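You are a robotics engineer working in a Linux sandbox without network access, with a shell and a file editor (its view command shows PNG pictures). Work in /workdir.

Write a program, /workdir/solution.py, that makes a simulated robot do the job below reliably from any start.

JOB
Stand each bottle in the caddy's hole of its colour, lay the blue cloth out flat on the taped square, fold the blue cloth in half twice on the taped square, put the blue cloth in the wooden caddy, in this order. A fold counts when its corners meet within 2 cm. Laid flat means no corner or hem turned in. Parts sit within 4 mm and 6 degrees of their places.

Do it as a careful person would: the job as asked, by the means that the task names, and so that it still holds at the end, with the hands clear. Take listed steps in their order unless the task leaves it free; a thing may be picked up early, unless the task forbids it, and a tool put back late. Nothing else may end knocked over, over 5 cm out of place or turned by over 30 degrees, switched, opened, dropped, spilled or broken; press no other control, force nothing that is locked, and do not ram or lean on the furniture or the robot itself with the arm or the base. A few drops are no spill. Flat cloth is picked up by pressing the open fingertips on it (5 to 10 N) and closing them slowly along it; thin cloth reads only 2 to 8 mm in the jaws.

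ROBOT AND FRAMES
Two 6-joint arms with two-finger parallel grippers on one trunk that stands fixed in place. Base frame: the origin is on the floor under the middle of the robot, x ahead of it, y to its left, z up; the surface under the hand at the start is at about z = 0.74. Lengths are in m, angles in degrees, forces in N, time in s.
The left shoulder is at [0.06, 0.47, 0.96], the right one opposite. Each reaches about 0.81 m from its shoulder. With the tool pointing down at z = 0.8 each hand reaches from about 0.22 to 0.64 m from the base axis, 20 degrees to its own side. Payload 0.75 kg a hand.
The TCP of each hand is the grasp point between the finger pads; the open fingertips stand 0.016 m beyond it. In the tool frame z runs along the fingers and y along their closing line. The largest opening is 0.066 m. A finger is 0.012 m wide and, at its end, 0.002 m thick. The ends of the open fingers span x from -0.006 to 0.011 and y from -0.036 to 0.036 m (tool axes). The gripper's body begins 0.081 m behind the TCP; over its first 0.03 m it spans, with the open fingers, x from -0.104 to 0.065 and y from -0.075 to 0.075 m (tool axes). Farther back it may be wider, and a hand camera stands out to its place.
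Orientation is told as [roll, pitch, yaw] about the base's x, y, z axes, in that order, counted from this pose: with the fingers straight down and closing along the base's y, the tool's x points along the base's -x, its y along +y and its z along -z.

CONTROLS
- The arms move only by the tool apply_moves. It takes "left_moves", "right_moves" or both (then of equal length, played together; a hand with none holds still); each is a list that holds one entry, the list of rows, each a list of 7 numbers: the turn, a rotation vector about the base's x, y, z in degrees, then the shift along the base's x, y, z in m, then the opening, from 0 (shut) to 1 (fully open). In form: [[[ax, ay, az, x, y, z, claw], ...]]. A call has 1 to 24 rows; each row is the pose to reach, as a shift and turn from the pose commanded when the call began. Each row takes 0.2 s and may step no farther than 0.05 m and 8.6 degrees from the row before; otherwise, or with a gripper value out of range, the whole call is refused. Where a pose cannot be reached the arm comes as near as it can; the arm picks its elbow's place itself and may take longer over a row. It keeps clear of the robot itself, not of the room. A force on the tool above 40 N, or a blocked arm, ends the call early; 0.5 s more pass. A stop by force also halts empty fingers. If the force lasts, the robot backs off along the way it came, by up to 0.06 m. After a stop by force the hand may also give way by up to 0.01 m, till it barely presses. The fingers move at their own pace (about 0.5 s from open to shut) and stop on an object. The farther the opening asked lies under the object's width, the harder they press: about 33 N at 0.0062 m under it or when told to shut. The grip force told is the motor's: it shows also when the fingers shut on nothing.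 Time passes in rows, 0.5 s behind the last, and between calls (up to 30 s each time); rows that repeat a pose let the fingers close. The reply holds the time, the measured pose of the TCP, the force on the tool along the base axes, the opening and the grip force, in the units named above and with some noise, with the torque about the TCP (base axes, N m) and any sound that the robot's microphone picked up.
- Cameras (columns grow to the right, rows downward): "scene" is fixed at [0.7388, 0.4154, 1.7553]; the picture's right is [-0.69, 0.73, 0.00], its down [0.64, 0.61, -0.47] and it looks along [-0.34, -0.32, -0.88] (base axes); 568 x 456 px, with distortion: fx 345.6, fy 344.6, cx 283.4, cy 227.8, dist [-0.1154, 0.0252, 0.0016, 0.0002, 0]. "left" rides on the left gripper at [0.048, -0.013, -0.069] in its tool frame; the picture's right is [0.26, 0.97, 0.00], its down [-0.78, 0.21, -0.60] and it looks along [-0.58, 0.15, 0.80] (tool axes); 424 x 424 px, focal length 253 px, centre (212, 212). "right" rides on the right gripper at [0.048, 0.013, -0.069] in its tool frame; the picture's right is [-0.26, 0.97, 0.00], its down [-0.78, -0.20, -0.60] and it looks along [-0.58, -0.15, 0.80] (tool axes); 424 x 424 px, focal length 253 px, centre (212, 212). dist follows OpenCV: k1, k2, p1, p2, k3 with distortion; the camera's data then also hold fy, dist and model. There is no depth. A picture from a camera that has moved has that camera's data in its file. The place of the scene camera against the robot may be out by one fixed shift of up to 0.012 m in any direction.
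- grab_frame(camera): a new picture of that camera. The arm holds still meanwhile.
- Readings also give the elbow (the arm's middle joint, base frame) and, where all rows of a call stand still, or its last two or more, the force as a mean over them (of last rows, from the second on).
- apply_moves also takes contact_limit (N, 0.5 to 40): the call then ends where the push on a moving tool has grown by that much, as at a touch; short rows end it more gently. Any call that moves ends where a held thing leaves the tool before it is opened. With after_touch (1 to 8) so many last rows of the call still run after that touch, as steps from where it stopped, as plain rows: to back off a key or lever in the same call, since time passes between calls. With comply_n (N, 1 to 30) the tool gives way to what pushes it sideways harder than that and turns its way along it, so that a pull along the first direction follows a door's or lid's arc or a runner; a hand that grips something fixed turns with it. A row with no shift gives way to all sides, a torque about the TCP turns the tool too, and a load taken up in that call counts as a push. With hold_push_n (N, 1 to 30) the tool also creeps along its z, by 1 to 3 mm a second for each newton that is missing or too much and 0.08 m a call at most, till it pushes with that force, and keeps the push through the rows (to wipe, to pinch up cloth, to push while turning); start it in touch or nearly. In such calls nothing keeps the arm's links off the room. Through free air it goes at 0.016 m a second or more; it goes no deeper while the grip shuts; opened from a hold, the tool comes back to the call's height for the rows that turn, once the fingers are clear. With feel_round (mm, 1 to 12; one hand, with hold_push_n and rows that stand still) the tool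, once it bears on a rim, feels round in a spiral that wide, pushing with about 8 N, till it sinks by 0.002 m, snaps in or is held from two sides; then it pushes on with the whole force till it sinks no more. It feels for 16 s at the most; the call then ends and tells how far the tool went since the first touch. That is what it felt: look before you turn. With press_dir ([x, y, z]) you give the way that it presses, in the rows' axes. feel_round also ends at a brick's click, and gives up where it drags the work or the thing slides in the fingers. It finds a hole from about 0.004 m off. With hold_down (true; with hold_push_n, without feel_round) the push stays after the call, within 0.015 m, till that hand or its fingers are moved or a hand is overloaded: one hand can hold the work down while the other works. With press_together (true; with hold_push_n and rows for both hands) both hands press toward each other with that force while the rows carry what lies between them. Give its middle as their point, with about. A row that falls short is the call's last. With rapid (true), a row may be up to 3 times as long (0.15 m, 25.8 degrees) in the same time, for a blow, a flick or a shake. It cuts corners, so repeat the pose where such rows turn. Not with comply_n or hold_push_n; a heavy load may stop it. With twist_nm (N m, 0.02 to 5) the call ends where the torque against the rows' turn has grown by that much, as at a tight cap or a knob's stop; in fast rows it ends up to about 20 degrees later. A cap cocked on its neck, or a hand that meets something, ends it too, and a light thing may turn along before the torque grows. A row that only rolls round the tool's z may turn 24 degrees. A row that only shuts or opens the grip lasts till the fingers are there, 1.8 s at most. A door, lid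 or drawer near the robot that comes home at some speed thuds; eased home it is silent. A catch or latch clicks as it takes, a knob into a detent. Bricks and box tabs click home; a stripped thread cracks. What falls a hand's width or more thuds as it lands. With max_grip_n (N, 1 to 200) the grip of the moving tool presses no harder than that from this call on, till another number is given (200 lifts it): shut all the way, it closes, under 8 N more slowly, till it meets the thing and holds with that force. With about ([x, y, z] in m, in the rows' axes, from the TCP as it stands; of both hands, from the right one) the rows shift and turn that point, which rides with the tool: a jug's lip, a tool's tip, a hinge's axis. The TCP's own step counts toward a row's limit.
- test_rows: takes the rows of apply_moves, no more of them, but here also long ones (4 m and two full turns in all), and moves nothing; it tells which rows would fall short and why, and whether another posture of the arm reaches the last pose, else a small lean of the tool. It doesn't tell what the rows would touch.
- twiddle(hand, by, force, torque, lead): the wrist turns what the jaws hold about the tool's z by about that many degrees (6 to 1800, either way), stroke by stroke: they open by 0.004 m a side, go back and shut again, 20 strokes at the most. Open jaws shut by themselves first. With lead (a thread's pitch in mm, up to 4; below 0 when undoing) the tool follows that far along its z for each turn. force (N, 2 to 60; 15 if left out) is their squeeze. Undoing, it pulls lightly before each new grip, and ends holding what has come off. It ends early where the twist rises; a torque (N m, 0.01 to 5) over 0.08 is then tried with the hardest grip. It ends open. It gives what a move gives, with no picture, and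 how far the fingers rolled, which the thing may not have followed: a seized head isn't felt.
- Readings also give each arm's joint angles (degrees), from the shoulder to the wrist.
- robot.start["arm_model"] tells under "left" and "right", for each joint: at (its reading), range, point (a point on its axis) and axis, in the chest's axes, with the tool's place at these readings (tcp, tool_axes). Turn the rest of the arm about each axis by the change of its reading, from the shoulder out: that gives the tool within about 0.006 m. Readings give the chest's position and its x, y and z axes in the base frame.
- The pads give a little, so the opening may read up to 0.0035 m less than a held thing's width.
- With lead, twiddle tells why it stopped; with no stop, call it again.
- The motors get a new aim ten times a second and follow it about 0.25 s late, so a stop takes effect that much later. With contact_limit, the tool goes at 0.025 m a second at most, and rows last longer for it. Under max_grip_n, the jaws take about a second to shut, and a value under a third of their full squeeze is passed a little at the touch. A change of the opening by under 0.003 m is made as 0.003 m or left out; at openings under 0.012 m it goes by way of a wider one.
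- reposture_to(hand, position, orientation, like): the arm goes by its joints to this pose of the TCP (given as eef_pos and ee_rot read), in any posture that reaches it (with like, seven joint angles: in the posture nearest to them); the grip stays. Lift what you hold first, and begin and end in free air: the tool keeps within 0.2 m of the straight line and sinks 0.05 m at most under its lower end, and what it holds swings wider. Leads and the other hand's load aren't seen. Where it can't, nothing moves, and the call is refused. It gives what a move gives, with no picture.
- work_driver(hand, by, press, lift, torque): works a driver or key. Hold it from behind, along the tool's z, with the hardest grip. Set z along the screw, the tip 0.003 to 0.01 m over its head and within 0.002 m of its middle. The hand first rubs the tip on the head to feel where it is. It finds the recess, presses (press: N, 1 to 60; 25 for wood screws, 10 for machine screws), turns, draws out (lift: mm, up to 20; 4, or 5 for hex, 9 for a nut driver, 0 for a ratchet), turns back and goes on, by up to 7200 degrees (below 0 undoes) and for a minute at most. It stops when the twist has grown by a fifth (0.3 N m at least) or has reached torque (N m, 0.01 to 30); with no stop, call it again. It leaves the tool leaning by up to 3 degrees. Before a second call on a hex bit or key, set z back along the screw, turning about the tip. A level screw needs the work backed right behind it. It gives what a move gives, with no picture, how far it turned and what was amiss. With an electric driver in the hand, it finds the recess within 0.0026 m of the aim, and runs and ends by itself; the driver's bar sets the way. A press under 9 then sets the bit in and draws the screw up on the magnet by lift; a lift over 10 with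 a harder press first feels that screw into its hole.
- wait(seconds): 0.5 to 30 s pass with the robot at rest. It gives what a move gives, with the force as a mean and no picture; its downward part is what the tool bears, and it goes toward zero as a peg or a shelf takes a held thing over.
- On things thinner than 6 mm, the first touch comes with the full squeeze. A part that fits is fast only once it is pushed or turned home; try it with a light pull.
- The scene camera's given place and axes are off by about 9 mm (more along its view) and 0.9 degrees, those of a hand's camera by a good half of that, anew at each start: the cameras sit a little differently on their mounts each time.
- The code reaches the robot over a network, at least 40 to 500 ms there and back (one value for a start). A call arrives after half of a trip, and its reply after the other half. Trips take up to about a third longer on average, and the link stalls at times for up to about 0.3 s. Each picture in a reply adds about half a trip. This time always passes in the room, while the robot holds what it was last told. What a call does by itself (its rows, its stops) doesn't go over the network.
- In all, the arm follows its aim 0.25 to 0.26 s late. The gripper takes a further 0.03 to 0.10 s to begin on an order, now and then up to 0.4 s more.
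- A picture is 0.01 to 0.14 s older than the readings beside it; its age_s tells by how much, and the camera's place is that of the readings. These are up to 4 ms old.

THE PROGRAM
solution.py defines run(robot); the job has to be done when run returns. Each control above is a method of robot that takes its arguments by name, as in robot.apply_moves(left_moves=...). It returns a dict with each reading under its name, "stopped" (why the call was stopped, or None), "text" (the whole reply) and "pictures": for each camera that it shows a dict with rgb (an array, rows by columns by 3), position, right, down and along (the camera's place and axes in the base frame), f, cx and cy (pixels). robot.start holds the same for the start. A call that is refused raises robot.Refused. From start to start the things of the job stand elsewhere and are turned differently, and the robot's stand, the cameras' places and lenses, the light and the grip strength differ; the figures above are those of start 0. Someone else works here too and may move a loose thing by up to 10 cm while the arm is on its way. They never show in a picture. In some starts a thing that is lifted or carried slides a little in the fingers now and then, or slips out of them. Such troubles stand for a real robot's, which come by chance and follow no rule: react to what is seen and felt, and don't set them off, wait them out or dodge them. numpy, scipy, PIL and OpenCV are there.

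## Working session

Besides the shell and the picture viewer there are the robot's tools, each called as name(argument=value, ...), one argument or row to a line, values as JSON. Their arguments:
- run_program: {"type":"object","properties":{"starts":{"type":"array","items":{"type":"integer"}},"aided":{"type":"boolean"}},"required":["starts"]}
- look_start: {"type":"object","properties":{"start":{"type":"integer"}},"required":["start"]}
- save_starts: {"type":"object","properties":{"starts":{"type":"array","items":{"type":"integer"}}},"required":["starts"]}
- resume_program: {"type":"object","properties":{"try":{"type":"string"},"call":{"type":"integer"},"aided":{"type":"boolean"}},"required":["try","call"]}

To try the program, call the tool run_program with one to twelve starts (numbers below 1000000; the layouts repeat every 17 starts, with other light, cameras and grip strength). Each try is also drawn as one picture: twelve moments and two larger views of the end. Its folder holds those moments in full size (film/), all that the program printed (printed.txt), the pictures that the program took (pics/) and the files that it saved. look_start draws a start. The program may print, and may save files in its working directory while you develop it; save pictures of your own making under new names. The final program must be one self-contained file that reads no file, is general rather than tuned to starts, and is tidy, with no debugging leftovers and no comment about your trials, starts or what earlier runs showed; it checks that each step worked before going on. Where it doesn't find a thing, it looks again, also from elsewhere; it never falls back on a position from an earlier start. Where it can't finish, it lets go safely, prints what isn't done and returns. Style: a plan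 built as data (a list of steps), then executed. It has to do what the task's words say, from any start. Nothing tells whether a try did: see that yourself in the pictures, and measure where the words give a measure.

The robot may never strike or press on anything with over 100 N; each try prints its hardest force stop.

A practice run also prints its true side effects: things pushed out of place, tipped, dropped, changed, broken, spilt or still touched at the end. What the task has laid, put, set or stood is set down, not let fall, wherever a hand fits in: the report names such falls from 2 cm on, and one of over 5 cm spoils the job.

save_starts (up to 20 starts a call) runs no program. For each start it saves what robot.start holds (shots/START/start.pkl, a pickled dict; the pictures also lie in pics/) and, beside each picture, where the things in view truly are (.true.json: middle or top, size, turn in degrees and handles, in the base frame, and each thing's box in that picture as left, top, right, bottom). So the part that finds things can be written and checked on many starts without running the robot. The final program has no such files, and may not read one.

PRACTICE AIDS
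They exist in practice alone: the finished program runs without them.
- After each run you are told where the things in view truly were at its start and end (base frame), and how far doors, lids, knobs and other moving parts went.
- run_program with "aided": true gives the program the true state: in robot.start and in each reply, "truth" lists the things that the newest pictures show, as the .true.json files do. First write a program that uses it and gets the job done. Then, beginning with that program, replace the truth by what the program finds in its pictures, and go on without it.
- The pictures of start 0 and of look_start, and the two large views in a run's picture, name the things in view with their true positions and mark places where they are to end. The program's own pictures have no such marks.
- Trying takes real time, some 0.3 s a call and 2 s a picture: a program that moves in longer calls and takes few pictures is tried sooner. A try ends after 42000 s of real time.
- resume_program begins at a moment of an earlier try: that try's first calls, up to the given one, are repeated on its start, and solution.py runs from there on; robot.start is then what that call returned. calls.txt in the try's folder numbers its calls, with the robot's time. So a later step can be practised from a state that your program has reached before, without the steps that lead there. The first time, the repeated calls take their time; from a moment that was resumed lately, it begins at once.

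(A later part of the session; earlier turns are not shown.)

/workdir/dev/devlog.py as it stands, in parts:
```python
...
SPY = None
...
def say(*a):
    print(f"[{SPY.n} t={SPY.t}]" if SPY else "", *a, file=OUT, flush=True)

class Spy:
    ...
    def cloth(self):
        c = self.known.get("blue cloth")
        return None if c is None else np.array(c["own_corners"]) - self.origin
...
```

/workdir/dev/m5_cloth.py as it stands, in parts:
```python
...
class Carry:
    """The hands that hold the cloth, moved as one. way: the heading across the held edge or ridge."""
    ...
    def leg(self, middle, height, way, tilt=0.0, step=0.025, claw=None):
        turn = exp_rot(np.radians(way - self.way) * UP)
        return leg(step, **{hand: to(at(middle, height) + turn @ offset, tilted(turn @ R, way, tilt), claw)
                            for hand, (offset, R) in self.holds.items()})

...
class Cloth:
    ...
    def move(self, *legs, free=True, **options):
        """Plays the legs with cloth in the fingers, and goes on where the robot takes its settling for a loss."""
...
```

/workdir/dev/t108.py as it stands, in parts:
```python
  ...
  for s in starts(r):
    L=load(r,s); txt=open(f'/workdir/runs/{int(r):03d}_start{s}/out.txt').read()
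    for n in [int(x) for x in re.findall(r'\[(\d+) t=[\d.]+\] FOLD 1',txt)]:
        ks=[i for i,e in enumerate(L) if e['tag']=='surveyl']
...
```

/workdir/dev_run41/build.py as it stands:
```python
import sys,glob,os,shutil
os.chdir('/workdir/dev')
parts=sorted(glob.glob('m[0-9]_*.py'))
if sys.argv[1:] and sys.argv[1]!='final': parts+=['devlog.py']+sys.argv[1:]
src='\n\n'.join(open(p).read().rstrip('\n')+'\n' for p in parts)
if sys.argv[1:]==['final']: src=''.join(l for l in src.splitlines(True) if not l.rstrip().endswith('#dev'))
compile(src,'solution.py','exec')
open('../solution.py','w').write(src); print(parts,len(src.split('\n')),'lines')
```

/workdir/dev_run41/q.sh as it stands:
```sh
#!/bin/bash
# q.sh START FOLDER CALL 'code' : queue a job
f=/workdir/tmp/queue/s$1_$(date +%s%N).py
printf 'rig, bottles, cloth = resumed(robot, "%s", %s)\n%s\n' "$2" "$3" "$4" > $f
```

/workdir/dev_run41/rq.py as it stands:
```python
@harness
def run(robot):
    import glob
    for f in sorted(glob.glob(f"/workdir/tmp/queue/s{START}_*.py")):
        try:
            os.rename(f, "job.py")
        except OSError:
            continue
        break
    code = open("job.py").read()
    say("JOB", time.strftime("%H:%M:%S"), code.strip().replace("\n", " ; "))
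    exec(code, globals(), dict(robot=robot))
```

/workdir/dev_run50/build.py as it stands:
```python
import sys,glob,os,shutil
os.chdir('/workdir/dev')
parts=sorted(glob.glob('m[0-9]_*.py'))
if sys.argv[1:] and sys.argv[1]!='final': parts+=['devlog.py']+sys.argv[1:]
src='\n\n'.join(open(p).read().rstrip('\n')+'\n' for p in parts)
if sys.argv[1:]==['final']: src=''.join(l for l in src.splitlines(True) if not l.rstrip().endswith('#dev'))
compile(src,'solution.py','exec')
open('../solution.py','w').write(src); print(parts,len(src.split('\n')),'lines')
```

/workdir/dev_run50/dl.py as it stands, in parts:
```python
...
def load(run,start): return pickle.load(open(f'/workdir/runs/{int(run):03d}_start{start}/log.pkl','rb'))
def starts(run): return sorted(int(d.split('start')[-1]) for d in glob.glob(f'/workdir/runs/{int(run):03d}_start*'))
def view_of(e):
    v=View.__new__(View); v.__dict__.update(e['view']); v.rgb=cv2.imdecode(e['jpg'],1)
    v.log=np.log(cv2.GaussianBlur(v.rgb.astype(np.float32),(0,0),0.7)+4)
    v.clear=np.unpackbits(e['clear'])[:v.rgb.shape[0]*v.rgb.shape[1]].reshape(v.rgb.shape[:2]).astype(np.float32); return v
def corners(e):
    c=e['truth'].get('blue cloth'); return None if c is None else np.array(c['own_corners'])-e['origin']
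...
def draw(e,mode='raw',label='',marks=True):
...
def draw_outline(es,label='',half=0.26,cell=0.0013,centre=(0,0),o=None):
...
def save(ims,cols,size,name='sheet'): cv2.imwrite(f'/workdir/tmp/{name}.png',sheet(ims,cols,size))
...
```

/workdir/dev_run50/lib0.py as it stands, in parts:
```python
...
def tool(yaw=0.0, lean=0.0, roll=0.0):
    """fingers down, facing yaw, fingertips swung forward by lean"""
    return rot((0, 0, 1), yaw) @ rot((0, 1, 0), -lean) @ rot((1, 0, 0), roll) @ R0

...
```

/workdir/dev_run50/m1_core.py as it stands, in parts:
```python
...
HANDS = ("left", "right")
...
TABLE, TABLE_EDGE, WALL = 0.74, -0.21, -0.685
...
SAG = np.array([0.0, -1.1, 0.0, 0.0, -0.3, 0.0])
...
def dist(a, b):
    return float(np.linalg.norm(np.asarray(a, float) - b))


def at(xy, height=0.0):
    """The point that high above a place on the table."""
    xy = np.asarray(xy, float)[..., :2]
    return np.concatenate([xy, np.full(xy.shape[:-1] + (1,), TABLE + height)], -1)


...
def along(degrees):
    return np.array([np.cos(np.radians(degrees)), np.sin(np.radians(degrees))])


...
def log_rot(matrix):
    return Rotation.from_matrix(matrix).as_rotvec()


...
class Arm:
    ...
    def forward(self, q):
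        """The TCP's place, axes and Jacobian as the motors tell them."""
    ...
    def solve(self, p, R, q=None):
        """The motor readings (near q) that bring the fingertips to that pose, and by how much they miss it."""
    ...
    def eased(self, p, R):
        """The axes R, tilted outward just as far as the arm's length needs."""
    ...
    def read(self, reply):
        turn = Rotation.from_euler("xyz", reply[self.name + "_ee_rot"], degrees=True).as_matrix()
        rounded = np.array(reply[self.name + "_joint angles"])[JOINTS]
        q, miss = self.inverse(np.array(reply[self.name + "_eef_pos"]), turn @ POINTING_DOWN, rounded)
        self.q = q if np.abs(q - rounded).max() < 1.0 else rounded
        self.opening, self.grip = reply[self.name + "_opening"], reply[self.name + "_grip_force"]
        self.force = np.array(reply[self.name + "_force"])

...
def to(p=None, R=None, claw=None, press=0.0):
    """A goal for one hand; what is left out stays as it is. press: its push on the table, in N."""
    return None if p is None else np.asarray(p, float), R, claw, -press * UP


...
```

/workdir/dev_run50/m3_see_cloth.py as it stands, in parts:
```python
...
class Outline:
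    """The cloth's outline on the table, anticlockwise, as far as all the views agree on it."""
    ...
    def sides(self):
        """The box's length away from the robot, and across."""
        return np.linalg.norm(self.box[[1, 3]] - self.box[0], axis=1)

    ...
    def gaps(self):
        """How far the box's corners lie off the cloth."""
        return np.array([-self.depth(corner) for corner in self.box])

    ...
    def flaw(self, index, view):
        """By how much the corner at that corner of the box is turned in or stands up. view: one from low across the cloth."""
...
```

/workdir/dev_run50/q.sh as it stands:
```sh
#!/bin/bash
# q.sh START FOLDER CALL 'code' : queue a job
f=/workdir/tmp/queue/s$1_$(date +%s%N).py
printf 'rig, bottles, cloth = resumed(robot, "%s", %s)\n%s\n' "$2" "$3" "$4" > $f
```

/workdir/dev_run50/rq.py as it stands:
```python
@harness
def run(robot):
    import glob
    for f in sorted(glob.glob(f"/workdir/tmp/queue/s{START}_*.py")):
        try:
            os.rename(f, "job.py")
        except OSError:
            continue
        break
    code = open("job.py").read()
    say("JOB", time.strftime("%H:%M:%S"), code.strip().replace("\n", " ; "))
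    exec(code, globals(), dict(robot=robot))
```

```bash
cd /workdir/dev; cat > t109.py <<'EOF'
from dl import *
ims=[]
for s,n in ((106,398),(108,631),(109,489),(109,606),(103,241),(113,213)):
    L=load(51,s); i=next(i for i,e in enumerate(L) if e['n']>n and e['tag']=='open')
    up=[e for e in L[:i] if e['tag']=='up'][-1]
    end=next(k for k,e in enumerate(L) if k>i and e['tag']=='surveyl')
    ims+=[draw(up,'raw',f'{s}'),draw(L[i],'raw',f'{s}'),draw(L[i+2],'raw',f'{s}'),draw_outline(L[end:end+2],f'{s}')]
save(ims,8,250)
EOF
python3 t109.py
```

```text
(no output)
```

View /workdir/tmp/sheet.png

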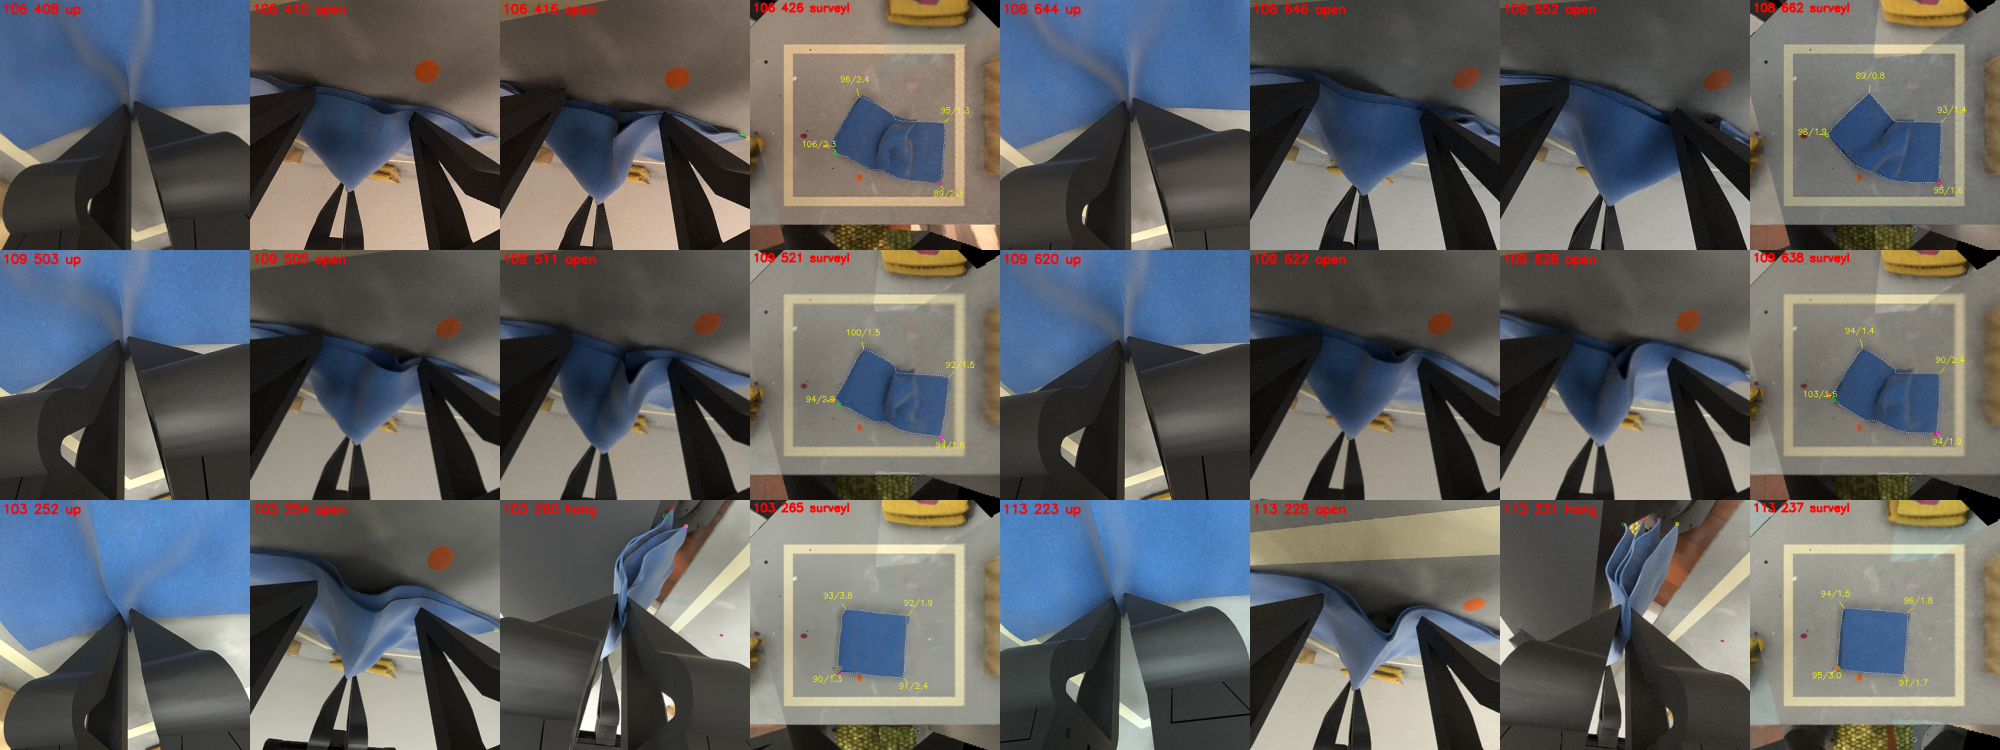

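```bash
cd /workdir/dev; python3 t100.py 041 2>&1 | cut -c1-200; grep -n "edge shift\|SPREAD\|  hem" ../runs/051_start107/out.txt | sed -n 1,16p | cut -c1-170
```

```text
88 233 half[5, 7] l-8 w52 lo15 te58 e-0.001 | sp 3.2 F8.6 arch 4.2 hang 31 => 17 0.25 [[133,139],-4,[4,8,7,5]]
88 413 half[2, 8] l-8 w46 lo15 te50 e-0.001 | sp 3.4 F10.5 arch 4.4 hang 26 => 45 0.25 [[141,129],-7,[7,9,5,5]]
88 600 half[5, 15] l-8 w52 lo15 te58 e-0. | sp 3.2 F14.3 arch 4.8 hang 52 => 36 0.24 [[139,131],-9,[12,9,10,10]]
89 313 half[6, 9] l-8 w52 lo15 te50 e-0.001 | sp 3.3 F13.5 arch 4.2 hang 26 => 16 0.26 [[136,140],-5,[8,8,7,7]]
89 448 half[9, 12] l-8 w46 lo10 te50 e-0.002 | sp 3.3 F10.4 arch 4.4 hang 28 => 14 0.25 [[134,139],-6,[5,8,6,7]]
91 422 half[6, 13] l-8 w46 lo10 te50 e-0.002 | sp 3.2 F13.2 arch 13.6 hang 28 => 24 0.26 [[147,134],-4,[9,12,14,14]]
92 479 half[3, 9] l-8 w52 lo10 te58 e-0.002 | sp 3.5 F14.5 arch 4.4 hang 25 => 15 0.26 [[135,140],-5,[5,8,9,8]]
93 234 half[2, 3] l-8 w52 lo10 te58 e-0. | sp 3.2 F8.5 arch 3.8 hang 24 => 10 0.25 [[142,129],-14,[6,9,6,4]]
93 393 half[5, 8] l-8 w46 lo15 te50 e-0.001 | sp 3.1 F9.7 arch 4.2 hang 23 => 23 0.26 [[143,136],-5,[6,10,11,9]]
94 271 half[5, 7] l-8 w52 lo15 te58 e-0.001 | sp 3.3 F9.0 arch 4.2 hang 34 => 26 0.25 [[142,132],-8,[8,10,7,9]]
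94 381 half[2, 62] l-8 w46 lo15 te58 e-0.002 | sp 3.6 F11.4 arch 4.2 hang 44 => 76 0.24 [[140,128],-7,[7,8,6,6]]
94 579 half[2, 14] l-8 w46 lo10 te50 e-0.003 | sp 3.3 F13.5 arch 3.9 hang 53 => 15 0.25 [[142,132],-8,[4,8,8,8]]
95 358 half[4, 8] l-8 w52 lo15 te58 e-0.001 | sp 3.3 F9.7 arch 4.1 hang 30 => 22 0.25 [[145,131],-7,[10,9,8,8]]
95 461 half[3, 9] l-8 w52 lo15 te50 e-0.003 | sp 3.3 F11.2 arch 4.1 hang 38 => 20 0.25 [[146,129],-5,[8,8,7,4]]
95 660 half[4, 11] l-8 w52 lo15 te58 e-0.002 | sp 3.3 F11.6 arch 2.2 hang 120 => 100 0.3 [[187,152],23,[25,39,33,37]]
97 414 half[2, 9] l-4 w46 lo15 te50 e-0.001 | sp 3.8 F10.9 arch 5.3 hang 27 => 19 0.25 [[144,129],-3,[8,10,6,7]]
97 568 half[6, 6] l-4 w52 lo15 te58 e-0.001 | sp 3.4 F10.7 arch 8.2 hang 120 => 134 0.29 [[178,158],3,[38,35,4,50]]
98 288 half[2, 17] l-8 w46 lo10 te50 e-0.002 | sp 3.2 F14.8 arch 5.0 hang 53 => 32 0.25 [[140,132],-6,[4,7,11,11]]
98 406 half[4, 11] l-8 w52 lo10 te50 e-0. | sp 3.2 F13.2 arch 5.4 hang 17 => 15 0.24 [[136,134],-4,[3,10,11,9]]
99 279 half[4, 5] l-8 w52 lo15 te58 e-0.002 | sp 3.6 F10.9 arch 4.0 hang 26 => 18 0.25 [[142,131],-6,[4,7,9,8]]
99 456 half[7, 12] l-8 w46 lo10 te58 e-0.001 | sp 3.2 F10.9 arch 4.0 hang 60 => 25 0.25 [[146,135],-12,[12,7,11,15]]
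120:[181 t=304.2]   hem 4.4 [-0.067  0.018] [ 0.12  -0.074] None
121:[181 t=304.2]   hem 4.7 [ 0.166 -0.064] [0.145 0.195] None
122:[181 t=304.2]   hem 5.2 [-0.067  0.018] [ 0.166 -0.064] None
123:[181 t=304.2]   hem 5.5 [ 0.19  -0.008] [0.145 0.195] None
124:[181 t=304.2]   hem 6.3 [0.145 0.195] [-0.067  0.018] (0.0, [16, 16])
125:[181 t=304.2] SPREAD 35 bite 0.028 sense -1 force 7.0 [array([0.118, 0.173]), array([-0.04,  0.04])]
126:[183 t=308.2]    edge shift left [0.025]
129:[187 t=312.9]   hem 4.5 [-0.067  0.018] [ 0.12  -0.074] None
130:[187 t=312.9]   hem 4.7 [ 0.165 -0.064] [0.145 0.195] None
131:[187 t=312.9]   hem 5.2 [-0.067  0.018] [ 0.165 -0.064] None
132:[187 t=312.9]   hem 5.5 [ 0.19  -0.008] [0.145 0.195] None
133:[187 t=312.9]   hem 6.3 [0.145 0.195] [-0.067  0.018] (0.0, [16, 16])
134:[187 t=312.9] SPREAD 35 bite 0.028 sense -1 force 7.0 [array([0.118, 0.173]), array([-0.04,  0.04])]
135:[189 t=316.8]    edge shift left [0.025]
138:[193 t=321.4]   hem 4.4 [-0.067  0.018] [ 0.12  -0.074] None
139:[193 t=321.4]   hem 4.7 [ 0.166 -0.064] [0.146 0.195] None
```

```bash
cd /workdir/dev; cat > t110.py <<'EOF'
from dl import *
from scipy.spatial.distance import pdist
rows=[]
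for r in sys.argv[1].split(','):
  for s in starts(r):
    L=load(r,s)
    for i,e in enumerate(L):
        if e['tag']=='hang':
            C=corners(e); E=corners(next(x for x in L[i:] if x['tag']=='surveyl'))
            if pdist(E).max()>0.09: continue
            o=np.argsort(-C[:,0]); mm=lambda A:str(np.round((A-[0,0,TABLE])*1000).astype(int).tolist()).replace(', ',',')
            d=(E[o[0]]-E[o[1:]].mean(0))*1000
            rows.append((round(C[o[0],0]*1000),r,s,e['n'],mm(C[o]),'lead ends',np.round(d).astype(int).tolist(),round(pdist(E).max()*1000)))
for x in sorted(rows): print(*x)
EOF
python3 t110.py 41,51
```

```text
-249 41 95 376 [[-249,75,89],[-249,79,75],[-252,68,75],[-258,89,96]] lead ends [14, 7, 0] 22
-248 51 113 231 [[-248,85,59],[-263,84,69],[-277,78,68],[-290,71,79]] lead ends [4, 1, -5] 11
-247 41 93 254 [[-247,77,89],[-248,80,92],[-260,83,95],[-261,73,108]] lead ends [6, -3, -2] 10
-246 51 109 279 [[-246,67,51],[-250,77,57],[-252,81,55],[-253,86,85]] lead ends [-5, -6, 0] 14
-245 51 101 368 [[-245,69,52],[-248,65,61],[-252,38,50],[-257,67,61]] lead ends [-6, -7, -5] 20
-245 51 104 473 [[-245,79,48],[-245,81,72],[-246,75,52],[-257,80,64]] lead ends [-10, -2, -6] 29
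-245 51 105 547 [[-245,80,69],[-247,84,71],[-256,76,54],[-257,74,76]] lead ends [4, 3, -4] 25
-243 41 88 619 [[-243,75,102],[-256,85,85],[-257,73,81],[-288,50,95]] lead ends [23, 9, -13] 36
-242 41 98 424 [[-242,74,75],[-254,69,76],[-256,71,85],[-257,75,69]] lead ends [7, 5, -10] 15
-241 41 93 414 [[-241,79,78],[-252,79,71],[-256,74,82],[-257,65,68]] lead ends [11, 7, -8] 23
-240 51 102 425 [[-240,69,56],[-240,64,38],[-252,83,78],[-257,82,83]] lead ends [-6, -11, 2] 48
-239 41 88 434 [[-239,73,74],[-242,83,71],[-257,86,87],[-257,68,72]] lead ends [43, 0, -2] 45
-239 51 107 586 [[-239,90,79],[-245,80,58],[-247,84,72],[-256,85,90]] lead ends [17, 7, -7] 29
-239 51 108 412 [[-239,74,66],[-240,84,51],[-241,78,52],[-252,89,64]] lead ends [16, -8, -2] 20
-237 41 89 469 [[-237,77,71],[-244,75,72],[-250,80,72],[-253,78,94]] lead ends [2, 0, -7] 14
-237 51 103 539 [[-237,79,58],[-237,83,57],[-252,86,56],[-254,85,68]] lead ends [0, -3, -5] 11
-236 51 100 326 [[-236,75,77],[-241,78,57],[-244,82,60],[-253,86,69]] lead ends [21, 3, -1] 24
-235 41 94 399 [[-235,66,97],[-236,45,80],[-239,83,88],[-256,82,92]] lead ends [66, -20, -5] 76
-234 41 97 434 [[-234,80,78],[-244,79,69],[-256,89,82],[-257,67,73]] lead ends [7, 5, -10] 19
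-234 51 103 260 [[-234,79,60],[-234,81,63],[-253,86,57],[-254,81,66]] lead ends [-5, -5, -3] 13
-232 41 91 443 [[-232,77,81],[-234,79,68],[-252,85,87],[-256,87,83]] lead ends [8, 0, -7] 24
-230 41 89 331 [[-230,80,74],[-246,83,67],[-255,73,71],[-256,80,79]] lead ends [8, 5, -6] 16
-230 51 100 650 [[-230,84,56],[-242,78,54],[-245,82,53],[-257,62,69]] lead ends [6, 7, -12] 23
-229 41 99 297 [[-229,79,79],[-242,73,69],[-251,73,68],[-255,79,81]] lead ends [14, 3, -5] 18
-225 41 94 289 [[-225,72,93],[-229,74,85],[-249,73,79],[-257,82,91]] lead ends [17, -16, -5] 26
-224 41 88 252 [[-224,75,74],[-247,79,62],[-249,78,66],[-254,81,73]] lead ends [15, 2, -3] 17
-224 51 113 472 [[-224,75,56],[-246,84,56],[-264,72,56],[-280,72,67]] lead ends [9, 2, -5] 14
-222 51 105 737 [[-222,80,79],[-241,82,80],[-242,77,71],[-245,84,101]] lead ends [4, 2, -6] 18
-222 51 106 272 [[-222,81,72],[-225,76,86],[-250,81,68],[-256,90,84]] lead ends [-13, 9, -3] 54
-219 41 98 306 [[-219,73,81],[-224,37,68],[-238,73,69],[-255,77,82]] lead ends [12, 12, -8] 32
-218 41 95 479 [[-218,74,87],[-249,82,71],[-250,62,71],[-251,81,90]] lead ends [9, 7, -4] 20
-216 41 92 498 [[-216,84,79],[-227,66,72],[-232,79,76],[-234,71,91]] lead ends [5, 5, -2] 15
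-211 41 94 599 [[-211,83,87],[-219,69,76],[-250,78,77],[-256,56,79]] lead ends [12, 3, -3] 15
-210 41 99 474 [[-210,68,81],[-212,84,91],[-217,52,75],[-267,74,99]] lead ends [-6, -2, -6] 25
```

```bash
cd /workdir/dev; cat > t111.py <<'EOF'
from dl import *
from scipy.spatial.distance import pdist
rows=[]
for r in sys.argv[1].split(','):
  for s in starts(r):
    L=load(r,s)
    for i,e in enumerate(L):
        if e['tag']=='open' and L[i-1]['tag']!='shut':
            half=corners([x for x in L[:i] if x['tag']=='surveyl'][-1]); end=corners(next(x for x in L[i:] if x['tag']=='surveyl'))
            if pdist(end).max()>0.09: continue
            hang=next(x for x in L[i:] if x['tag']=='hang'); H=corners(hang)
            w=along(68); o=np.argsort(half[:,:2]@w); a,b=o[:2],o[2:]; a=a[np.argsort(-half[a,2])]; b=b[np.argsort(half[b,2])]; o=np.r_[a,b]
            E=(end[o]-[0,0,TABLE])*1000; J=lambda A:str(np.round(A).astype(int).tolist()).replace(', ',',')
            width=dist(half[a].mean(0),half[b].mean(0)); zl=(hang['hands']['left'][0]-[0,0,TABLE])*1000
            rows.append((round(width*1000)>262,int(r),s,e['n'],'retry' if L[i+2]['tag']=='open' else '     ',round(pdist(end).max()*1000),'x',J(E[:,0]-E[1:3,0].mean()),'y',J(E[:,1]-E[1:3,1].mean()),'z',J(E[:,2]),'hang x',J(H[o,0]*1000),'z',J((H[o,2]-TABLE)*1000),J(zl)))
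for x in sorted(rows): print(*x)
EOF
python3 t111.py 41,51
```

```text
False 41 88 246       17 x [1,-1,1,15] y [2,0,0,3] z [5,4,3,1] hang x [-254,-249,-247,-224] z [73,66,62,74] [-242,56,165]
False 41 89 325       16 x [5,-1,1,10] y [2,-2,2,6] z [9,9,2,1] hang x [-256,-255,-246,-230] z [79,71,67,74] [-242,57,168]
False 41 89 463       14 x [12,-2,2,6] y [1,1,-1,0] z [9,9,7,1] hang x [-253,-250,-244,-237] z [94,72,72,71] [-242,60,166]
False 41 92 492       15 x [11,-4,4,8] y [-3,-3,3,4] z [7,4,4,3] hang x [-234,-227,-232,-216] z [91,72,76,79] [-242,55,166]
False 41 94 393       76 x [-3,-1,1,65] y [21,-18,18,-13] z [8,3,6,1] hang x [-256,-236,-239,-235] z [92,80,88,97] [-242,55,175]
False 51 100 314 retry 24 x [4,-2,2,22] y [2,2,-2,4] z [4,2,1,1] hang x [-253,-244,-241,-236] z [69,60,57,77] [-243,61,150]
False 51 102 419       48 x [20,17,-17,1] y [16,14,-14,-6] z [7,1,4,6] hang x [-257,-252,-240,-240] z [83,78,38,56] [-242,58,152]
False 51 103 254       13 x [-2,2,-2,8] y [4,4,-4,-2] z [6,7,2,1] hang x [-253,-254,-234,-234] z [57,66,60,63] [-241,56,153]
False 51 103 533       11 x [-5,1,-1,2] y [1,2,-2,0] z [10,11,2,1] hang x [-252,-254,-237,-237] z [56,68,58,57] [-241,57,153]
False 51 105 725 retry 18 x [-14,2,-2,0] y [-6,0,0,0] z [4,8,9,1] hang x [-242,-245,-241,-222] z [71,101,80,79] [-243,57,152]
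False 51 113 225       11 x [0,-2,2,4] y [-1,-1,1,1] z [11,5,3,1] hang x [-290,-277,-263,-248] z [79,68,69,59] [-240,56,155]
True 41 88 428       45 x [2,-2,2,43] y [2,-4,4,0] z [7,2,1,1] hang x [-257,-257,-242,-239] z [87,72,71,74] [-242,53,175]
True 41 88 613       36 x [8,-3,2,25] y [-4,-4,4,8] z [30,10,3,1] hang x [-288,-257,-256,-243] z [95,81,85,102] [-241,54,176]
True 41 91 437       24 x [-1,10,-10,8] y [5,4,-4,2] z [17,14,1,4] hang x [-256,-252,-234,-232] z [83,87,68,81] [-241,54,178]
True 41 93 248       10 x [7,1,-1,8] y [0,3,-3,-3] z [6,3,1,1] hang x [-261,-260,-248,-247] z [108,95,92,89] [-242,58,174]
True 41 93 408       23 x [3,-5,4,12] y [-1,-5,5,7] z [12,10,4,1] hang x [-256,-257,-252,-241] z [82,68,71,78] [-241,54,175]
True 41 94 283       26 x [-2,-4,4,16] y [0,-4,4,-16] z [12,5,1,1] hang x [-257,-249,-229,-225] z [91,79,85,93] [-243,54,174]
True 41 94 593       15 x [0,-2,2,11] y [-6,-2,2,1] z [7,3,3,1] hang x [-256,-250,-219,-211] z [79,77,76,87] [-244,56,174]
True 41 95 370       22 x [8,-2,2,17] y [3,-4,4,8] z [9,2,1,4] hang x [-258,-252,-249,-249] z [96,75,75,89] [-241,53,176]
True 41 95 473       20 x [10,0,0,13] y [2,-6,6,8] z [10,8,4,3] hang x [-251,-250,-249,-218] z [90,71,71,87] [-241,53,175]
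True 41 97 428       19 x [-2,0,0,7] y [8,-4,4,8] z [15,14,4,1] hang x [-256,-257,-244,-234] z [82,73,69,78] [-242,53,173]
True 41 98 300       32 x [4,-6,6,14] y [4,-10,10,13] z [7,12,7,1] hang x [-255,-224,-238,-219] z [82,68,69,81] [-242,54,173]
True 41 98 418       15 x [4,-1,1,8] y [-2,-2,2,4] z [13,10,11,1] hang x [-256,-254,-257,-242] z [85,76,69,75] [-241,52,174]
True 41 99 291       18 x [0,-2,2,14] y [-1,-1,1,3] z [13,8,1,2] hang x [-255,-251,-242,-229] z [81,68,69,79] [-241,54,174]
True 41 99 468       25 x [10,-3,2,18] y [2,-2,2,12] z [15,5,1,2] hang x [-267,-217,-210,-212] z [99,75,81,91] [-242,55,175]
True 51 100 644       23 x [11,-1,1,10] y [-12,1,-1,3] z [19,11,9,1] hang x [-257,-245,-242,-230] z [69,53,54,56] [-242,54,151]
True 51 101 362       20 x [9,-1,1,13] y [13,2,-2,1] z [12,4,1,1] hang x [-257,-252,-245,-248] z [61,50,52,61] [-241,49,154]
True 51 104 467       29 x [3,0,0,28] y [0,0,0,8] z [12,3,1,5] hang x [-257,-246,-245,-245] z [64,52,48,72] [-241,52,153]
True 51 105 535 retry 25 x [10,-9,9,13] y [0,-4,4,7] z [16,3,3,2] hang x [-257,-256,-245,-247] z [76,54,69,71] [-242,53,152]
True 51 106 260 retry 54 x [-2,-2,2,51] y [-2,-4,4,-10] z [9,3,1,1] hang x [-256,-250,-222,-225] z [84,68,72,86] [-242,51,152]
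True 51 107 574 retry 29 x [7,-9,9,19] y [0,-2,2,6] z [14,2,7,1] hang x [-256,-245,-247,-239] z [90,58,72,79] [-243,57,154]
True 51 108 406       20 x [2,-2,2,17] y [2,-2,2,-8] z [14,11,11,10] hang x [-252,-241,-240,-239] z [64,52,51,66] [-241,51,153]
True 51 109 273       14 x [12,-2,2,10] y [4,3,-3,2] z [7,5,4,1] hang x [-253,-252,-246,-250] z [85,55,51,57] [-243,53,151]
True 51 113 466       14 x [2,-4,4,10] y [0,-2,2,2] z [10,6,2,1] hang x [-280,-264,-246,-224] z [67,56,56,56] [-243,52,153]
```

```bash
cd /workdir/dev; cat > t112.py <<'EOF'
from dl import *
from scipy.spatial.distance import pdist
rows=[]
for r in sys.argv[1].split(','):
  for s in starts(r):
    L=load(r,s)
    for i,e in enumerate(L):
        if e['tag']=='open' and L[i-1]['tag']!='shut':
            k=[j for j in range(i) if L[j]['tag']=='surveyl'][-1]
            half=corners(L[k]); end=corners(next(x for x in L[i:] if x['tag']=='surveyl'))
            if pdist(end).max()>0.06 or L[i+2]['tag']=='open': continue
            hang=next(x for x in L[i:] if x['tag']=='hang'); H=corners(hang)
            w=along(68); o=np.argsort(half[:,:2]@w); a,b=o[:2],o[2:]; a=a[np.argsort(-half[a,2])]; b=b[np.argsort(half[b,2])]; o=np.r_[a,b]
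            J=lambda A:str(np.round(np.array(A)*1000).astype(int).tolist()).replace(', ',',')
            def offs(C): C=C[o]; return [(C[0]-C[1])[:2]@w,-(C[3]-C[2])[:2]@w]
            def reach(x):
                d=np.linalg.norm(corners(x)[o]-x['hands']['left'][0],axis=1); return d
            width=dist(half[a].mean(0),half[b].mean(0)); E=end[o]
            rows.append((round(width*1000)>262,int(r),s,e['n'],'half',J(offs(half)),'z',J(half[o,2]-TABLE),'open',J(offs(corners(e))),'shut',J(offs(corners(L[i+1]))),'reach shut',J(reach(L[i+1])),'hang',J(reach(hang)),'end',J([E[0,0]-E[1,0],E[3,0]-E[2,0]]),J(-E[:,0]),round(pdist(end).max()*1000)))
for x in sorted(rows): print(*x)
EOF
python3 t112.py 41,51
```

```text
False 41 88 246 half [-5,4] z [2,1,1,6] open [-4,5] shut [-2,2] reach shut [95,93,98,96] hang [97,102,106,95] end [2,14] [98,100,98,84] 17
False 41 89 325 half [-5,-1] z [6,5,1,10] open [-4,-1] shut [-2,-1] reach shut [93,92,95,96] hang [93,99,104,97] end [6,9] [92,98,96,87] 16
False 41 89 463 half [9,-8] z [2,1,1,9] open [9,-6] shut [9,-2] reach shut [85,94,93,95] hang [74,96,95,96] end [14,5] [83,97,94,89] 14
False 41 92 492 half [8,-3] z [3,1,1,2] open [9,-2] shut [10,2] reach shut [81,92,95,93] hang [77,95,93,95] end [15,5] [85,100,93,88] 15
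False 51 102 419 half [-4,3] z [9,2,1,2] open [-1,3] shut [1,11] reach shut [79,80,106,95] hang [75,79,114,97] end [3,18] [75,78,113,95] 48
False 51 103 254 half [-2,3] z [6,6,5,6] open [-1,5] shut [-2,5] reach shut [97,95,95,90] hang [101,92,96,94] end [-5,10] [100,95,100,90] 13
False 51 103 533 half [-4,-7] z [9,9,2,3] open [-5,-7] shut [-5,-3] reach shut [97,92,94,97] hang [102,91,98,100] end [-6,3] [101,95,97,94] 11
False 51 113 225 half [-1,-1] z [7,1,4,6] open [-1,-1] shut [1,-2] reach shut [96,97,94,96] hang [92,97,93,100] end [1,2] [93,94,91,89] 11
True 41 88 428 half [-1,-2] z [9,1,3,4] open [-1,-1] shut [0,-1] reach shut [100,100,105,106] hang [95,105,108,103] end [3,42] [102,105,102,60] 45
True 41 88 613 half [-3,9] z [9,6,1,12] open [-1,10] shut [-1,4] reach shut [99,98,84,78] hang [93,98,97,77] end [11,23] [91,102,97,74] 36
True 41 91 437 half [-12,6] z [15,10,3,4] open [-11,6] shut [-9,6] reach shut [110,100,108,102] hang [101,96,113,100] end [-10,17] [104,94,113,96] 24
True 41 93 248 half [1,-2] z [3,1,6,7] open [1,1] shut [2,0] reach shut [86,88,82,82] hang [70,85,85,87] end [6,9] [78,84,86,77] 10
True 41 93 408 half [5,1] z [7,6,1,9] open [4,0] shut [4,2] reach shut [102,106,101,99] hang [96,109,108,100] end [8,8] [102,110,101,93] 23
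True 41 94 283 half [-4,3] z [8,2,1,5] open [-1,4] shut [-2,-2] reach shut [99,98,83,85] hang [89,97,92,85] end [2,12] [99,101,93,81] 26
True 41 94 593 half [-1,3] z [2,1,1,15] open [-1,4] shut [1,4] reach shut [101,102,103,99] hang [96,100,102,97] end [1,10] [99,100,97,87] 15
True 41 95 370 half [-1,7] z [4,1,1,2] open [1,6] shut [2,11] reach shut [102,104,97,86] hang [89,102,104,90] end [9,15] [98,107,104,89] 22
True 41 95 473 half [0,7] z [3,1,3,6] open [1,7] shut [1,5] reach shut [102,104,101,95] hang [90,105,108,93] end [10,12] [98,108,107,95] 20
True 41 97 428 half [-5,1] z [13,9,1,2] open [-6,1] shut [-5,2] reach shut [105,100,103,101] hang [99,102,107,99] end [-3,7] [110,107,108,101] 19
True 41 98 300 half [-1,5] z [3,1,1,15] open [0,6] shut [5,7] reach shut [97,103,102,94] hang [95,108,106,97] end [9,8] [101,110,99,91] 32
True 41 98 418 half [1,4] z [5,2,1,11] open [2,4] shut [3,5] reach shut [98,101,106,100] hang [92,100,109,101] end [5,7] [99,104,102,95] 15
True 41 99 291 half [0,5] z [9,5,1,3] open [0,4] shut [1,4] reach shut [101,102,104,99] hang [97,108,107,99] end [2,12] [106,108,104,92] 18
True 41 99 468 half [7,-7] z [10,1,1,2] open [6,-7] shut [11,-1] reach shut [85,96,100,100] hang [82,103,100,94] end [13,16] [89,102,97,81] 25
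True 51 100 644 half [12,-4] z [14,1,1,15] open [14,-2] shut [11,2] reach shut [92,102,104,102] hang [84,102,100,100] end [12,9] [90,102,100,91] 23
True 51 101 362 half [-1,5] z [7,2,3,4] open [0,4] shut [1,5] reach shut [102,103,101,95] hang [96,105,104,95] end [10,12] [97,107,105,93] 20
True 51 104 467 half [-6,10] z [9,1,1,4] open [-6,9] shut [-2,14] reach shut [104,102,101,86] hang [95,104,109,86] end [3,28] [106,109,109,81] 29
True 51 108 406 half [-3,6] z [1,1,1,3] open [-4,6] shut [1,7] reach shut [103,104,100,93] hang [97,104,107,90] end [4,15] [100,104,100,85] 20
True 51 109 273 half [6,-7] z [2,1,1,2] open [5,-5] shut [10,-1] reach shut [89,99,97,98] hang [75,101,101,97] end [14,8] [86,100,97,89] 14
True 51 113 466 half [3,-1] z [7,2,3,5] open [3,-2] shut [3,-1] reach shut [101,104,102,103] hang [96,102,103,102] end [5,6] [97,102,95,89] 14
```

```bash
cd /workdir/dev; grep -h -A1 "\] END\|   path" ../runs/051_start*/out.txt | grep -v "^--" | grep "END\|excess\|path" | sed 's/array//g; s/, /,/g' | cut -c1-220
```

```text
[670 t=1334.6]    path STRAIGHT bite 0.034
[679 t=1357.4] END [[55,-258,14],[63,-259,16],[74,-262,6],[51,-276,24]] [8,21,21,15,22,32] (([0.133,0.141]),([0.017,0.007,0.01 ,0.011]))
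[679 t=1357.4]    excess [2,2] [5.3 2.7] fill 0.916 gaps [17.  7. 10. 11.]
[387 t=695.8] END [[-97,77,12],[-93,65,1],[-105,62,1],[-107,66,4]] [17,20,17,12,14,5] False
[403 t=725.6] END [[-97,77,12],[-93,65,1],[-105,62,1],[-107,66,4]] [17,20,17,12,14,5] False
[280 t=518.3]    path STRAIGHT bite 0.034
[289 t=540.7] END [[81,-258,17],[84,-262,17],[84,-264,6],[78,-258,7]] [5,13,10,11,12,9] (([0.135,0.13 ]),([0.008,0.014,0.003,0.002]))
[289 t=540.7]    excess [2,2] [ 3.3 -2. ] fill 0.953 gaps [ 8. 14.  3.  2.]
[560 t=1035.6]    path CURVED bite 0.034
[569 t=1057.6] END [[118,-276,19],[120,-282,19],[123,-281,6],[120,-278,7]] [6,15,12,13,13,4] (([0.138,0.13 ]),([0.007,0.01 ,0.003,0.002]))
[569 t=1057.6]    excess [2,2] [ 1.  -1.2] fill 0.953 gaps [ 7. 10.  3.  2.]
[493 t=844.2]    path STRAIGHT bite 0.034
[502 t=864.5] END [[80,-250,9],[76,-252,10],[76,-256,19],[98,-264,8]] [5,12,23,10,25,26] (([0.138,0.139]),([0.011,0.021,0.009,0.003]))
[502 t=864.5]    excess [2,2] [9.6 2.3] fill 0.904 gaps [11. 21.  9.  3.]
[559 t=943.2] END [[-101,76,3],[-83,84,3],[-79,87,2],[-82,80,16]] [20,25,23,5,14,16] False
[576 t=965.6]    path CURVED bite 0.034
[585 t=985.6] END [[67,-259,9],[99,-268,11],[103,-270,11],[75,-266,20]] [33,38,15,4,26,30] (([0.148,0.139]),([0.011,0.019,0.019,0.007]))
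[585 t=985.6]    excess [2,2] [11.4  9.4] fill 0.89 gaps [11. 19. 19.  7.]
[750 t=1266.1] END [[-63,88,1],[-65,87,9],[-76,82,4],[-60,88,8]] [8,15,8,13,5,18] False
[767 t=1288.0]    path STRAIGHT bite 0.034
[776 t=1308.5] END [[69,-252,6],[64,-253,16],[44,-256,6],[62,-256,15]] [11,25,12,23,4,20] (([0.14 ,0.133]),([0.004,0.015,0.012,0.01 ]))
[776 t=1308.5]    excess [2,2] [6.2 0.8] fill 0.919 gaps [ 4. 15. 12. 10.]
[598 t=1061.9] END [[-70,87,1],[-82,80,14],[-98,78,2],[-80,83,7]] [19,29,12,20,8,19] False
[618 t=1090.2]    path CURVED bite 0.034
[627 t=1110.9] END [[114,-276,6],[72,-266,18],[72,-261,11],[107,-271,10]] [45,45,9,9,36,36] (([0.155,0.139]),([0.013,0.022,0.019,0.008]))
[627 t=1110.9]    excess [2,2] [12.3 16.6] fill 0.88 gaps [13. 22. 19.  8.]
[636 t=1128.3] END [[114,-276,6],[72,-266,18],[72,-261,11],[107,-271,10]] [45,45,9,9,36,36] (([0.155,0.14 ]),([0.014,0.023,0.02 ,0.007]))
[636 t=1128.3]    excess [2,2] [13.2 16.4] fill 0.881 gaps [14. 23. 20.  7.]
[436 t=716.6]    path STRAIGHT bite 0.034
[445 t=736.5] END [[87,-263,17],[83,-259,17],[85,-262,18],[88,-277,15]] [6,2,14,4,19,16] (([0.13 ,0.137]),([0.008,0.01 ,0.006,0.002]))
[445 t=736.5]    excess [2,2] [ 2. -1.] fill 0.953 gaps [ 8. 10.  6.  2.]
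[300 t=556.3]    path CURVED bite 0.034
[309 t=578.2] END [[116,-278,6],[113,-276,14],[111,-268,13],[110,-272,10]] [9,13,9,8,6,5] (([0.128,0.142]),([0.008,0.004,0.003,0.003]))
[309 t=578.2]    excess [2,2] [-0.1  2.2] fill 0.953 gaps [8. 4. 3. 3.]
[252 t=430.6]    path STRAIGHT bite 0.034
[261 t=451.7] END [[51,-252,13],[53,-252,18],[65,-251,6],[61,-249,8]] [5,16,12,17,13,5] (([0.142,0.127]),([0.005,0.013,0.005,0.009]))
[261 t=451.7]    excess [2,2] [-0.5  5. ] fill 0.949 gaps [ 5. 13.  5.  9.]
[493 t=878.4]    path STRAIGHT bite 0.034
[502 t=899.3] END [[86,-259,17],[91,-261,6],[87,-258,7],[83,-254,15]] [12,10,6,5,14,10] (([0.129,0.137]),([0.011,0.011,0.004,0.001]))
[502 t=899.3]    excess [2,2] [ 0.4 -1. ] fill 0.956 gaps [11. 11.  4.  1.]
```

```bash
cd /workdir/dev; cat > t113.py <<'EOF'
from dl import *
from scipy.spatial.distance import pdist
import re
rows=[]
for r in sys.argv[1].split(','):
  for s in starts(r):
    L=load(r,s); txt=open(f'/workdir/runs/{int(r):03d}_start{s}/out.txt').read()
    ks=[i for i,e in enumerate(L) if e['tag']=='surveyl']; f1=[int(x) for x in re.findall(r'\[(\d+) t=[\d.]+\] FOLD 1',txt)]
    for n in [int(x) for x in re.findall(r'\[(\d+) t=[\d.]+\] FOLD 2',txt)]:
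        k0=[i for i in ks if L[i]['n']<=max(m for m in f1 if m<n)][-1]; kh=[i for i in ks if L[i]['n']<=n][-1]; k1=[i for i in ks if L[i]['n']>n]
        if not k1: continue
        k1=k1[0]; C=corners(L[k1])
        if pdist(C).max()>0.09: continue
        O=lambda k:Outline([view_of(L[k]),view_of(L[k+1])])
        f,h,o=O(k0),O(kh),O(k1); J=lambda A:str(np.round(np.array(A)*1000).astype(int).tolist()).replace(', ',',')
        ex=o.sides-f.sides[::-1]/2
        low=[e for e in L[k1:k1+4] if e['tag']=='lowr']; flaw=round(o.flaw(3,view_of(low[0]))*1000) if low else None
        rows.append((round(pdist(C).max()*1000),round(pdist(C[:,:2]).max()*1000),r,s,n,'z',round((C[:,2].max()-TABLE)*1000),flaw,'half',J(h.sides-f.sides/[2,1]),J([h.gaps.max()]),round(h.area/h.sides.prod(),3),'| q',J(ex),J(o.gaps),round(o.area/o.sides.prod(),3),'area',round(o.area/f.area*400,1),round(o.skew)))
for x in sorted(rows): print(*x)
EOF
python3 t113.py 41,51
```

```text
10 9 41 93 234 z 6 None half [0,2] [10] 0.97 | q [4,1] [6,9,6,4] 0.955 area 102.2 -15
11 5 51 113 213 z 11 None half [1,3] [7] 0.963 | q [5,4] [4,6,7,7] 0.966 area 105.4 -4
11 7 51 103 521 z 11 None half [-1,0] [6] 0.971 | q [6,1] [4,8,6,6] 0.956 area 103.6 -4
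13 12 51 103 241 z 7 None half [1,1] [8] 0.967 | q [6,4] [6,8,7,5] 0.952 area 106.5 -6
14 14 41 89 448 z 9 None half [-1,2] [8] 0.973 | q [6,0] [5,8,6,7] 0.958 area 104.5 -6
14 14 51 109 259 z 7 None half [0,-1] [9] 0.968 | q [5,3] [7,9,5,6] 0.943 area 104.0 -10
14 14 51 113 454 z 10 None half [0,1] [5] 0.973 | q [5,2] [3,10,9,8] 0.949 area 102.3 -4
15 11 41 98 406 z 13 None half [1,2] [8] 0.969 | q [-1,6] [3,10,11,9] 0.926 area 98.8 -4
15 14 41 94 579 z 7 None half [2,1] [10] 0.96 | q [5,4] [3,8,8,8] 0.953 area 104.7 -7
15 15 41 92 479 z 7 None half [2,1] [11] 0.962 | q [7,4] [4,8,9,8] 0.952 area 105.8 -5
16 14 41 89 313 z 9 None half [-1,3] [17] 0.944 | q [9,1] [8,8,7,7] 0.951 area 107.2 -5
17 16 41 88 233 z 5 None half [0,2] [7] 0.966 | q [4,1] [4,8,8,5] 0.959 area 105.1 -4
18 16 41 99 279 z 13 None half [1,1] [8] 0.967 | q [4,3] [4,7,9,8] 0.955 area 103.7 -6
18 17 51 105 713 z 9 None half [0,7] [13] 0.951 | q [8,2] [9,5,6,12] 0.95 area 106.5 -17
19 13 41 97 414 z 15 None half [0,2] [7] 0.969 | q [7,1] [8,10,7,7] 0.955 area 103.6 -3
20 17 51 101 349 z 12 None half [1,3] [8] 0.965 | q [7,10] [14,28,7,10] 0.899 area 104.0 -8
20 19 41 95 461 z 10 None half [2,3] [10] 0.958 | q [10,1] [8,8,7,4] 0.941 area 105.4 -5
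20 20 51 108 391 z 14 None half [0,2] [8] 0.969 | q [4,2] [4,8,8,10] 0.951 area 101.7 -6
22 22 41 95 358 z 9 None half [0,2] [8] 0.974 | q [7,2] [9,9,8,8] 0.933 area 103.4 -7
23 18 51 100 630 z 19 None half [2,1] [10] 0.964 | q [5,3] [4,9,7,10] 0.953 area 103.8 -8
23 21 41 93 393 z 12 None half [1,3] [8] 0.968 | q [5,9] [6,10,12,10] 0.927 area 104.7 -5
24 21 41 91 422 z 17 None half [0,4] [11] 0.966 | q [10,6] [8,12,15,13] 0.917 area 107.0 -3
24 24 51 100 302 z 4 None half [1,1] [9] 0.948 | q [5,0] [11,8,7,5] 0.955 area 102.5 -7
25 25 41 99 456 z 15 None half [-1,1] [8] 0.978 | q [8,7] [12,8,11,15] 0.909 area 106.0 -12
25 25 51 105 523 z 16 None half [0,1] [10] 0.968 | q [9,5] [12,6,12,16] 0.919 area 105.3 -13
26 24 41 94 271 z 12 None half [0,3] [8] 0.973 | q [5,4] [7,9,7,9] 0.94 area 102.9 -7
29 29 51 104 455 z 12 None half [0,4] [9] 0.968 | q [8,3] [15,8,9,9] 0.927 area 104.7 -7
29 29 51 107 562 z 14 None half [1,1] [8] 0.969 | q [9,7] [11,7,11,16] 0.925 area 106.4 -14
32 30 41 98 288 z 12 None half [2,0] [9] 0.958 | q [2,4] [4,7,11,11] 0.937 area 101.3 -6
36 30 41 88 600 z 30 None half [0,2] [13] 0.949 | q [2,4] [12,10,9,10] 0.91 area 99.0 -9
45 45 41 88 413 z 7 None half [1,2] [7] 0.97 | q [4,2] [7,9,5,5] 0.958 area 102.6 -7
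48 48 51 102 406 z 7 None half [-1,4] [15] 0.954 | q [17,18] [13,15,21,28] 0.853 area 111.8 -2
54 54 51 106 245 z 9 None half [0,3] [8] 0.972 | q [3,5] [9,8,5,6] 0.955 area 104.2 -14
76 76 41 94 381 z 8 None half [0,1] [19] 0.938 | q [2,1] [6,8,6,7] 0.946 area 100.0 -7
```

```bash
cd /workdir/dev; grep -ln "test_rows" *.py old/* 2>/dev/null; cat > r14.py <<'EOF'
def limits(cloth):
    rig, arms = cloth.rig, cloth.arms
    cloth.move(leg(left=to(at([-0.1, 0.15], 0.2), tool(-90, 18), 0.0), right=to(at([-0.1, -0.15], 0.2), tool(-90, -12), 0.0)),
               leg(left=to(at([-0.2, 0.049], 0.15)), right=to(at([-0.2, -0.049], 0.15))))
    carry = Carry(arms.values(), 0)
    for tilt in (25, 35, 45):
        for h in (0.065, 0.05, 0.035):
            xs = np.arange(-0.18, -0.251, -0.005)
            moves = {}
            for hand in HANDS:
                p0, R0 = arms[hand].told
                rows = []
                for x in xs:
                    p, R, _, _ = carry.leg([x, 0], h, 0, tilt)[0][hand]
                    q = arms[hand].solve(p, arms[hand].eased(p, R), arms[hand].wanted)[0]
                    p, R = arms[hand].forward(q + SAG)[:2]
                    rows.append([*np.degrees(log_rot(R @ R0.T)).tolist(), *(p - p0).tolist(), 0.0])
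                moves[hand + "_moves"] = [rows]
            try:
                reply = SPY.robot.test_rows(**moves)
                say("TILT", tilt, "h", h, reply["text"][:600])
            except Exception as e:
                say("TILT", tilt, "h", h, "refused", str(e)[:300])
EOF
python3 build.py r14.py rq.py; ./q.sh 66 042_start66 28 'limits(cloth)'
```

```text
r6.py
['m1_core.py', 'm2_see_bottles.py', 'm3_see_cloth.py', 'm4_bottles.py', 'm5_cloth.py', 'm6_plan.py', 'devlog.py', 'r14.py', 'rq.py'] 2391 lines
```

resume_program(
  try="042_start66",
  call=143,
  aided=true,
)

```text
start 66: the program ran to its end; ended at 247 s after 12 calls; force stops 0; side effects: none; picture: runs/054_start66/film.png
truly, at the start (base frame, m): white squeeze bottle middle [0.272, -0.4, 0.794], turned -113.0 degrees; violet squeeze bottle middle [0.293, -0.238, 0.794], turned -23.0 degrees; teal squeeze bottle middle [0.356, -0.541, 0.794], turned 86.0 degrees; black squeeze bottle middle [0.291, -0.303, 0.794], turned 178.0 degrees; blue cloth middle [0.6, 0.326, 0.761], its own corners [[0.62, 0.335, 0.741], [0.66, 0.24, 0.766], [0.644, 0.33, 0.785], [0.509, 0.393, 0.741]], 25% lying open; taped square top [0.432, 0.0, 0.74], turned -90.0 degrees; wooden caddy top [0.475, -0.35, 0.745], turned -90.0 degrees; wooden caddy middle [0.447, -0.35, 0.756], turned -90.0 degrees; yellow t-shirt middle [0.367, 0.338, 0.762], its own corners (two of the hem, then the upper outer ends) [[0.344, 0.389, 0.743], [0.373, 0.334, 0.742], [0.305, 0.306, 0.741], [0.482, 0.382, 0.741]], the middle of its top edge [0.402, 0.293, 0.742], 22% lying open
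truly, at the end (base frame, m): white squeeze bottle middle [0.272, -0.4, 0.794], turned -113.0 degrees; violet squeeze bottle middle [0.293, -0.238, 0.794], turned -23.0 degrees; teal squeeze bottle middle [0.356, -0.541, 0.794], turned 86.0 degrees; black squeeze bottle middle [0.291, -0.303, 0.794], turned 178.0 degrees; blue cloth middle [0.39, 0.003, 0.744], its own corners [[0.327, 0.069, 0.744], [0.331, 0.068, 0.741], [0.34, 0.071, 0.741], [0.332, 0.067, 0.749]], 27% lying open; taped square top [0.432, 0.0, 0.74], turned -90.0 degrees; wooden caddy top [0.475, -0.35, 0.745], turned -90.0 degrees; yellow t-shirt middle [0.367, 0.338, 0.762], its own corners (two of the hem, then the upper outer ends) [[0.344, 0.389, 0.743], [0.373, 0.334, 0.742], [0.305, 0.306, 0.741], [0.482, 0.382, 0.741]], the middle of its top edge [0.402, 0.293, 0.742], 22% lying open; wooden caddy middle [0.447, -0.35, 0.756], turned -90.0 degrees
```

```bash
cd /workdir/dev; cut -c1-700 ../runs/054_start66/out.txt
```

```text
[0 t=237.2] JOB 05:54:53 rig, bottles, cloth = resumed(robot, "042_start66", 28) ; limits(cloth)
[3 t=246.0] TILT 25 h 0.065 every row is in reach
[3 t=246.0] TILT 25 h 0.05 every row is in reach
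[3 t=246.0] TILT 25 h 0.035 every row is in reach
[3 t=246.0] TILT 35 h 0.065 every row is in reach
[3 t=246.0] TILT 35 h 0.05 every row is in reach
[3 t=246.0] TILT 35 h 0.035 every row is in reach
[3 t=246.0] TILT 45 h 0.065 every row is in reach
[3 t=246.0] TILT 45 h 0.05 every row is in reach
[3 t=246.0] TILT 45 h 0.035 every row is in reach
[3 t=246.0] real seconds 21
```

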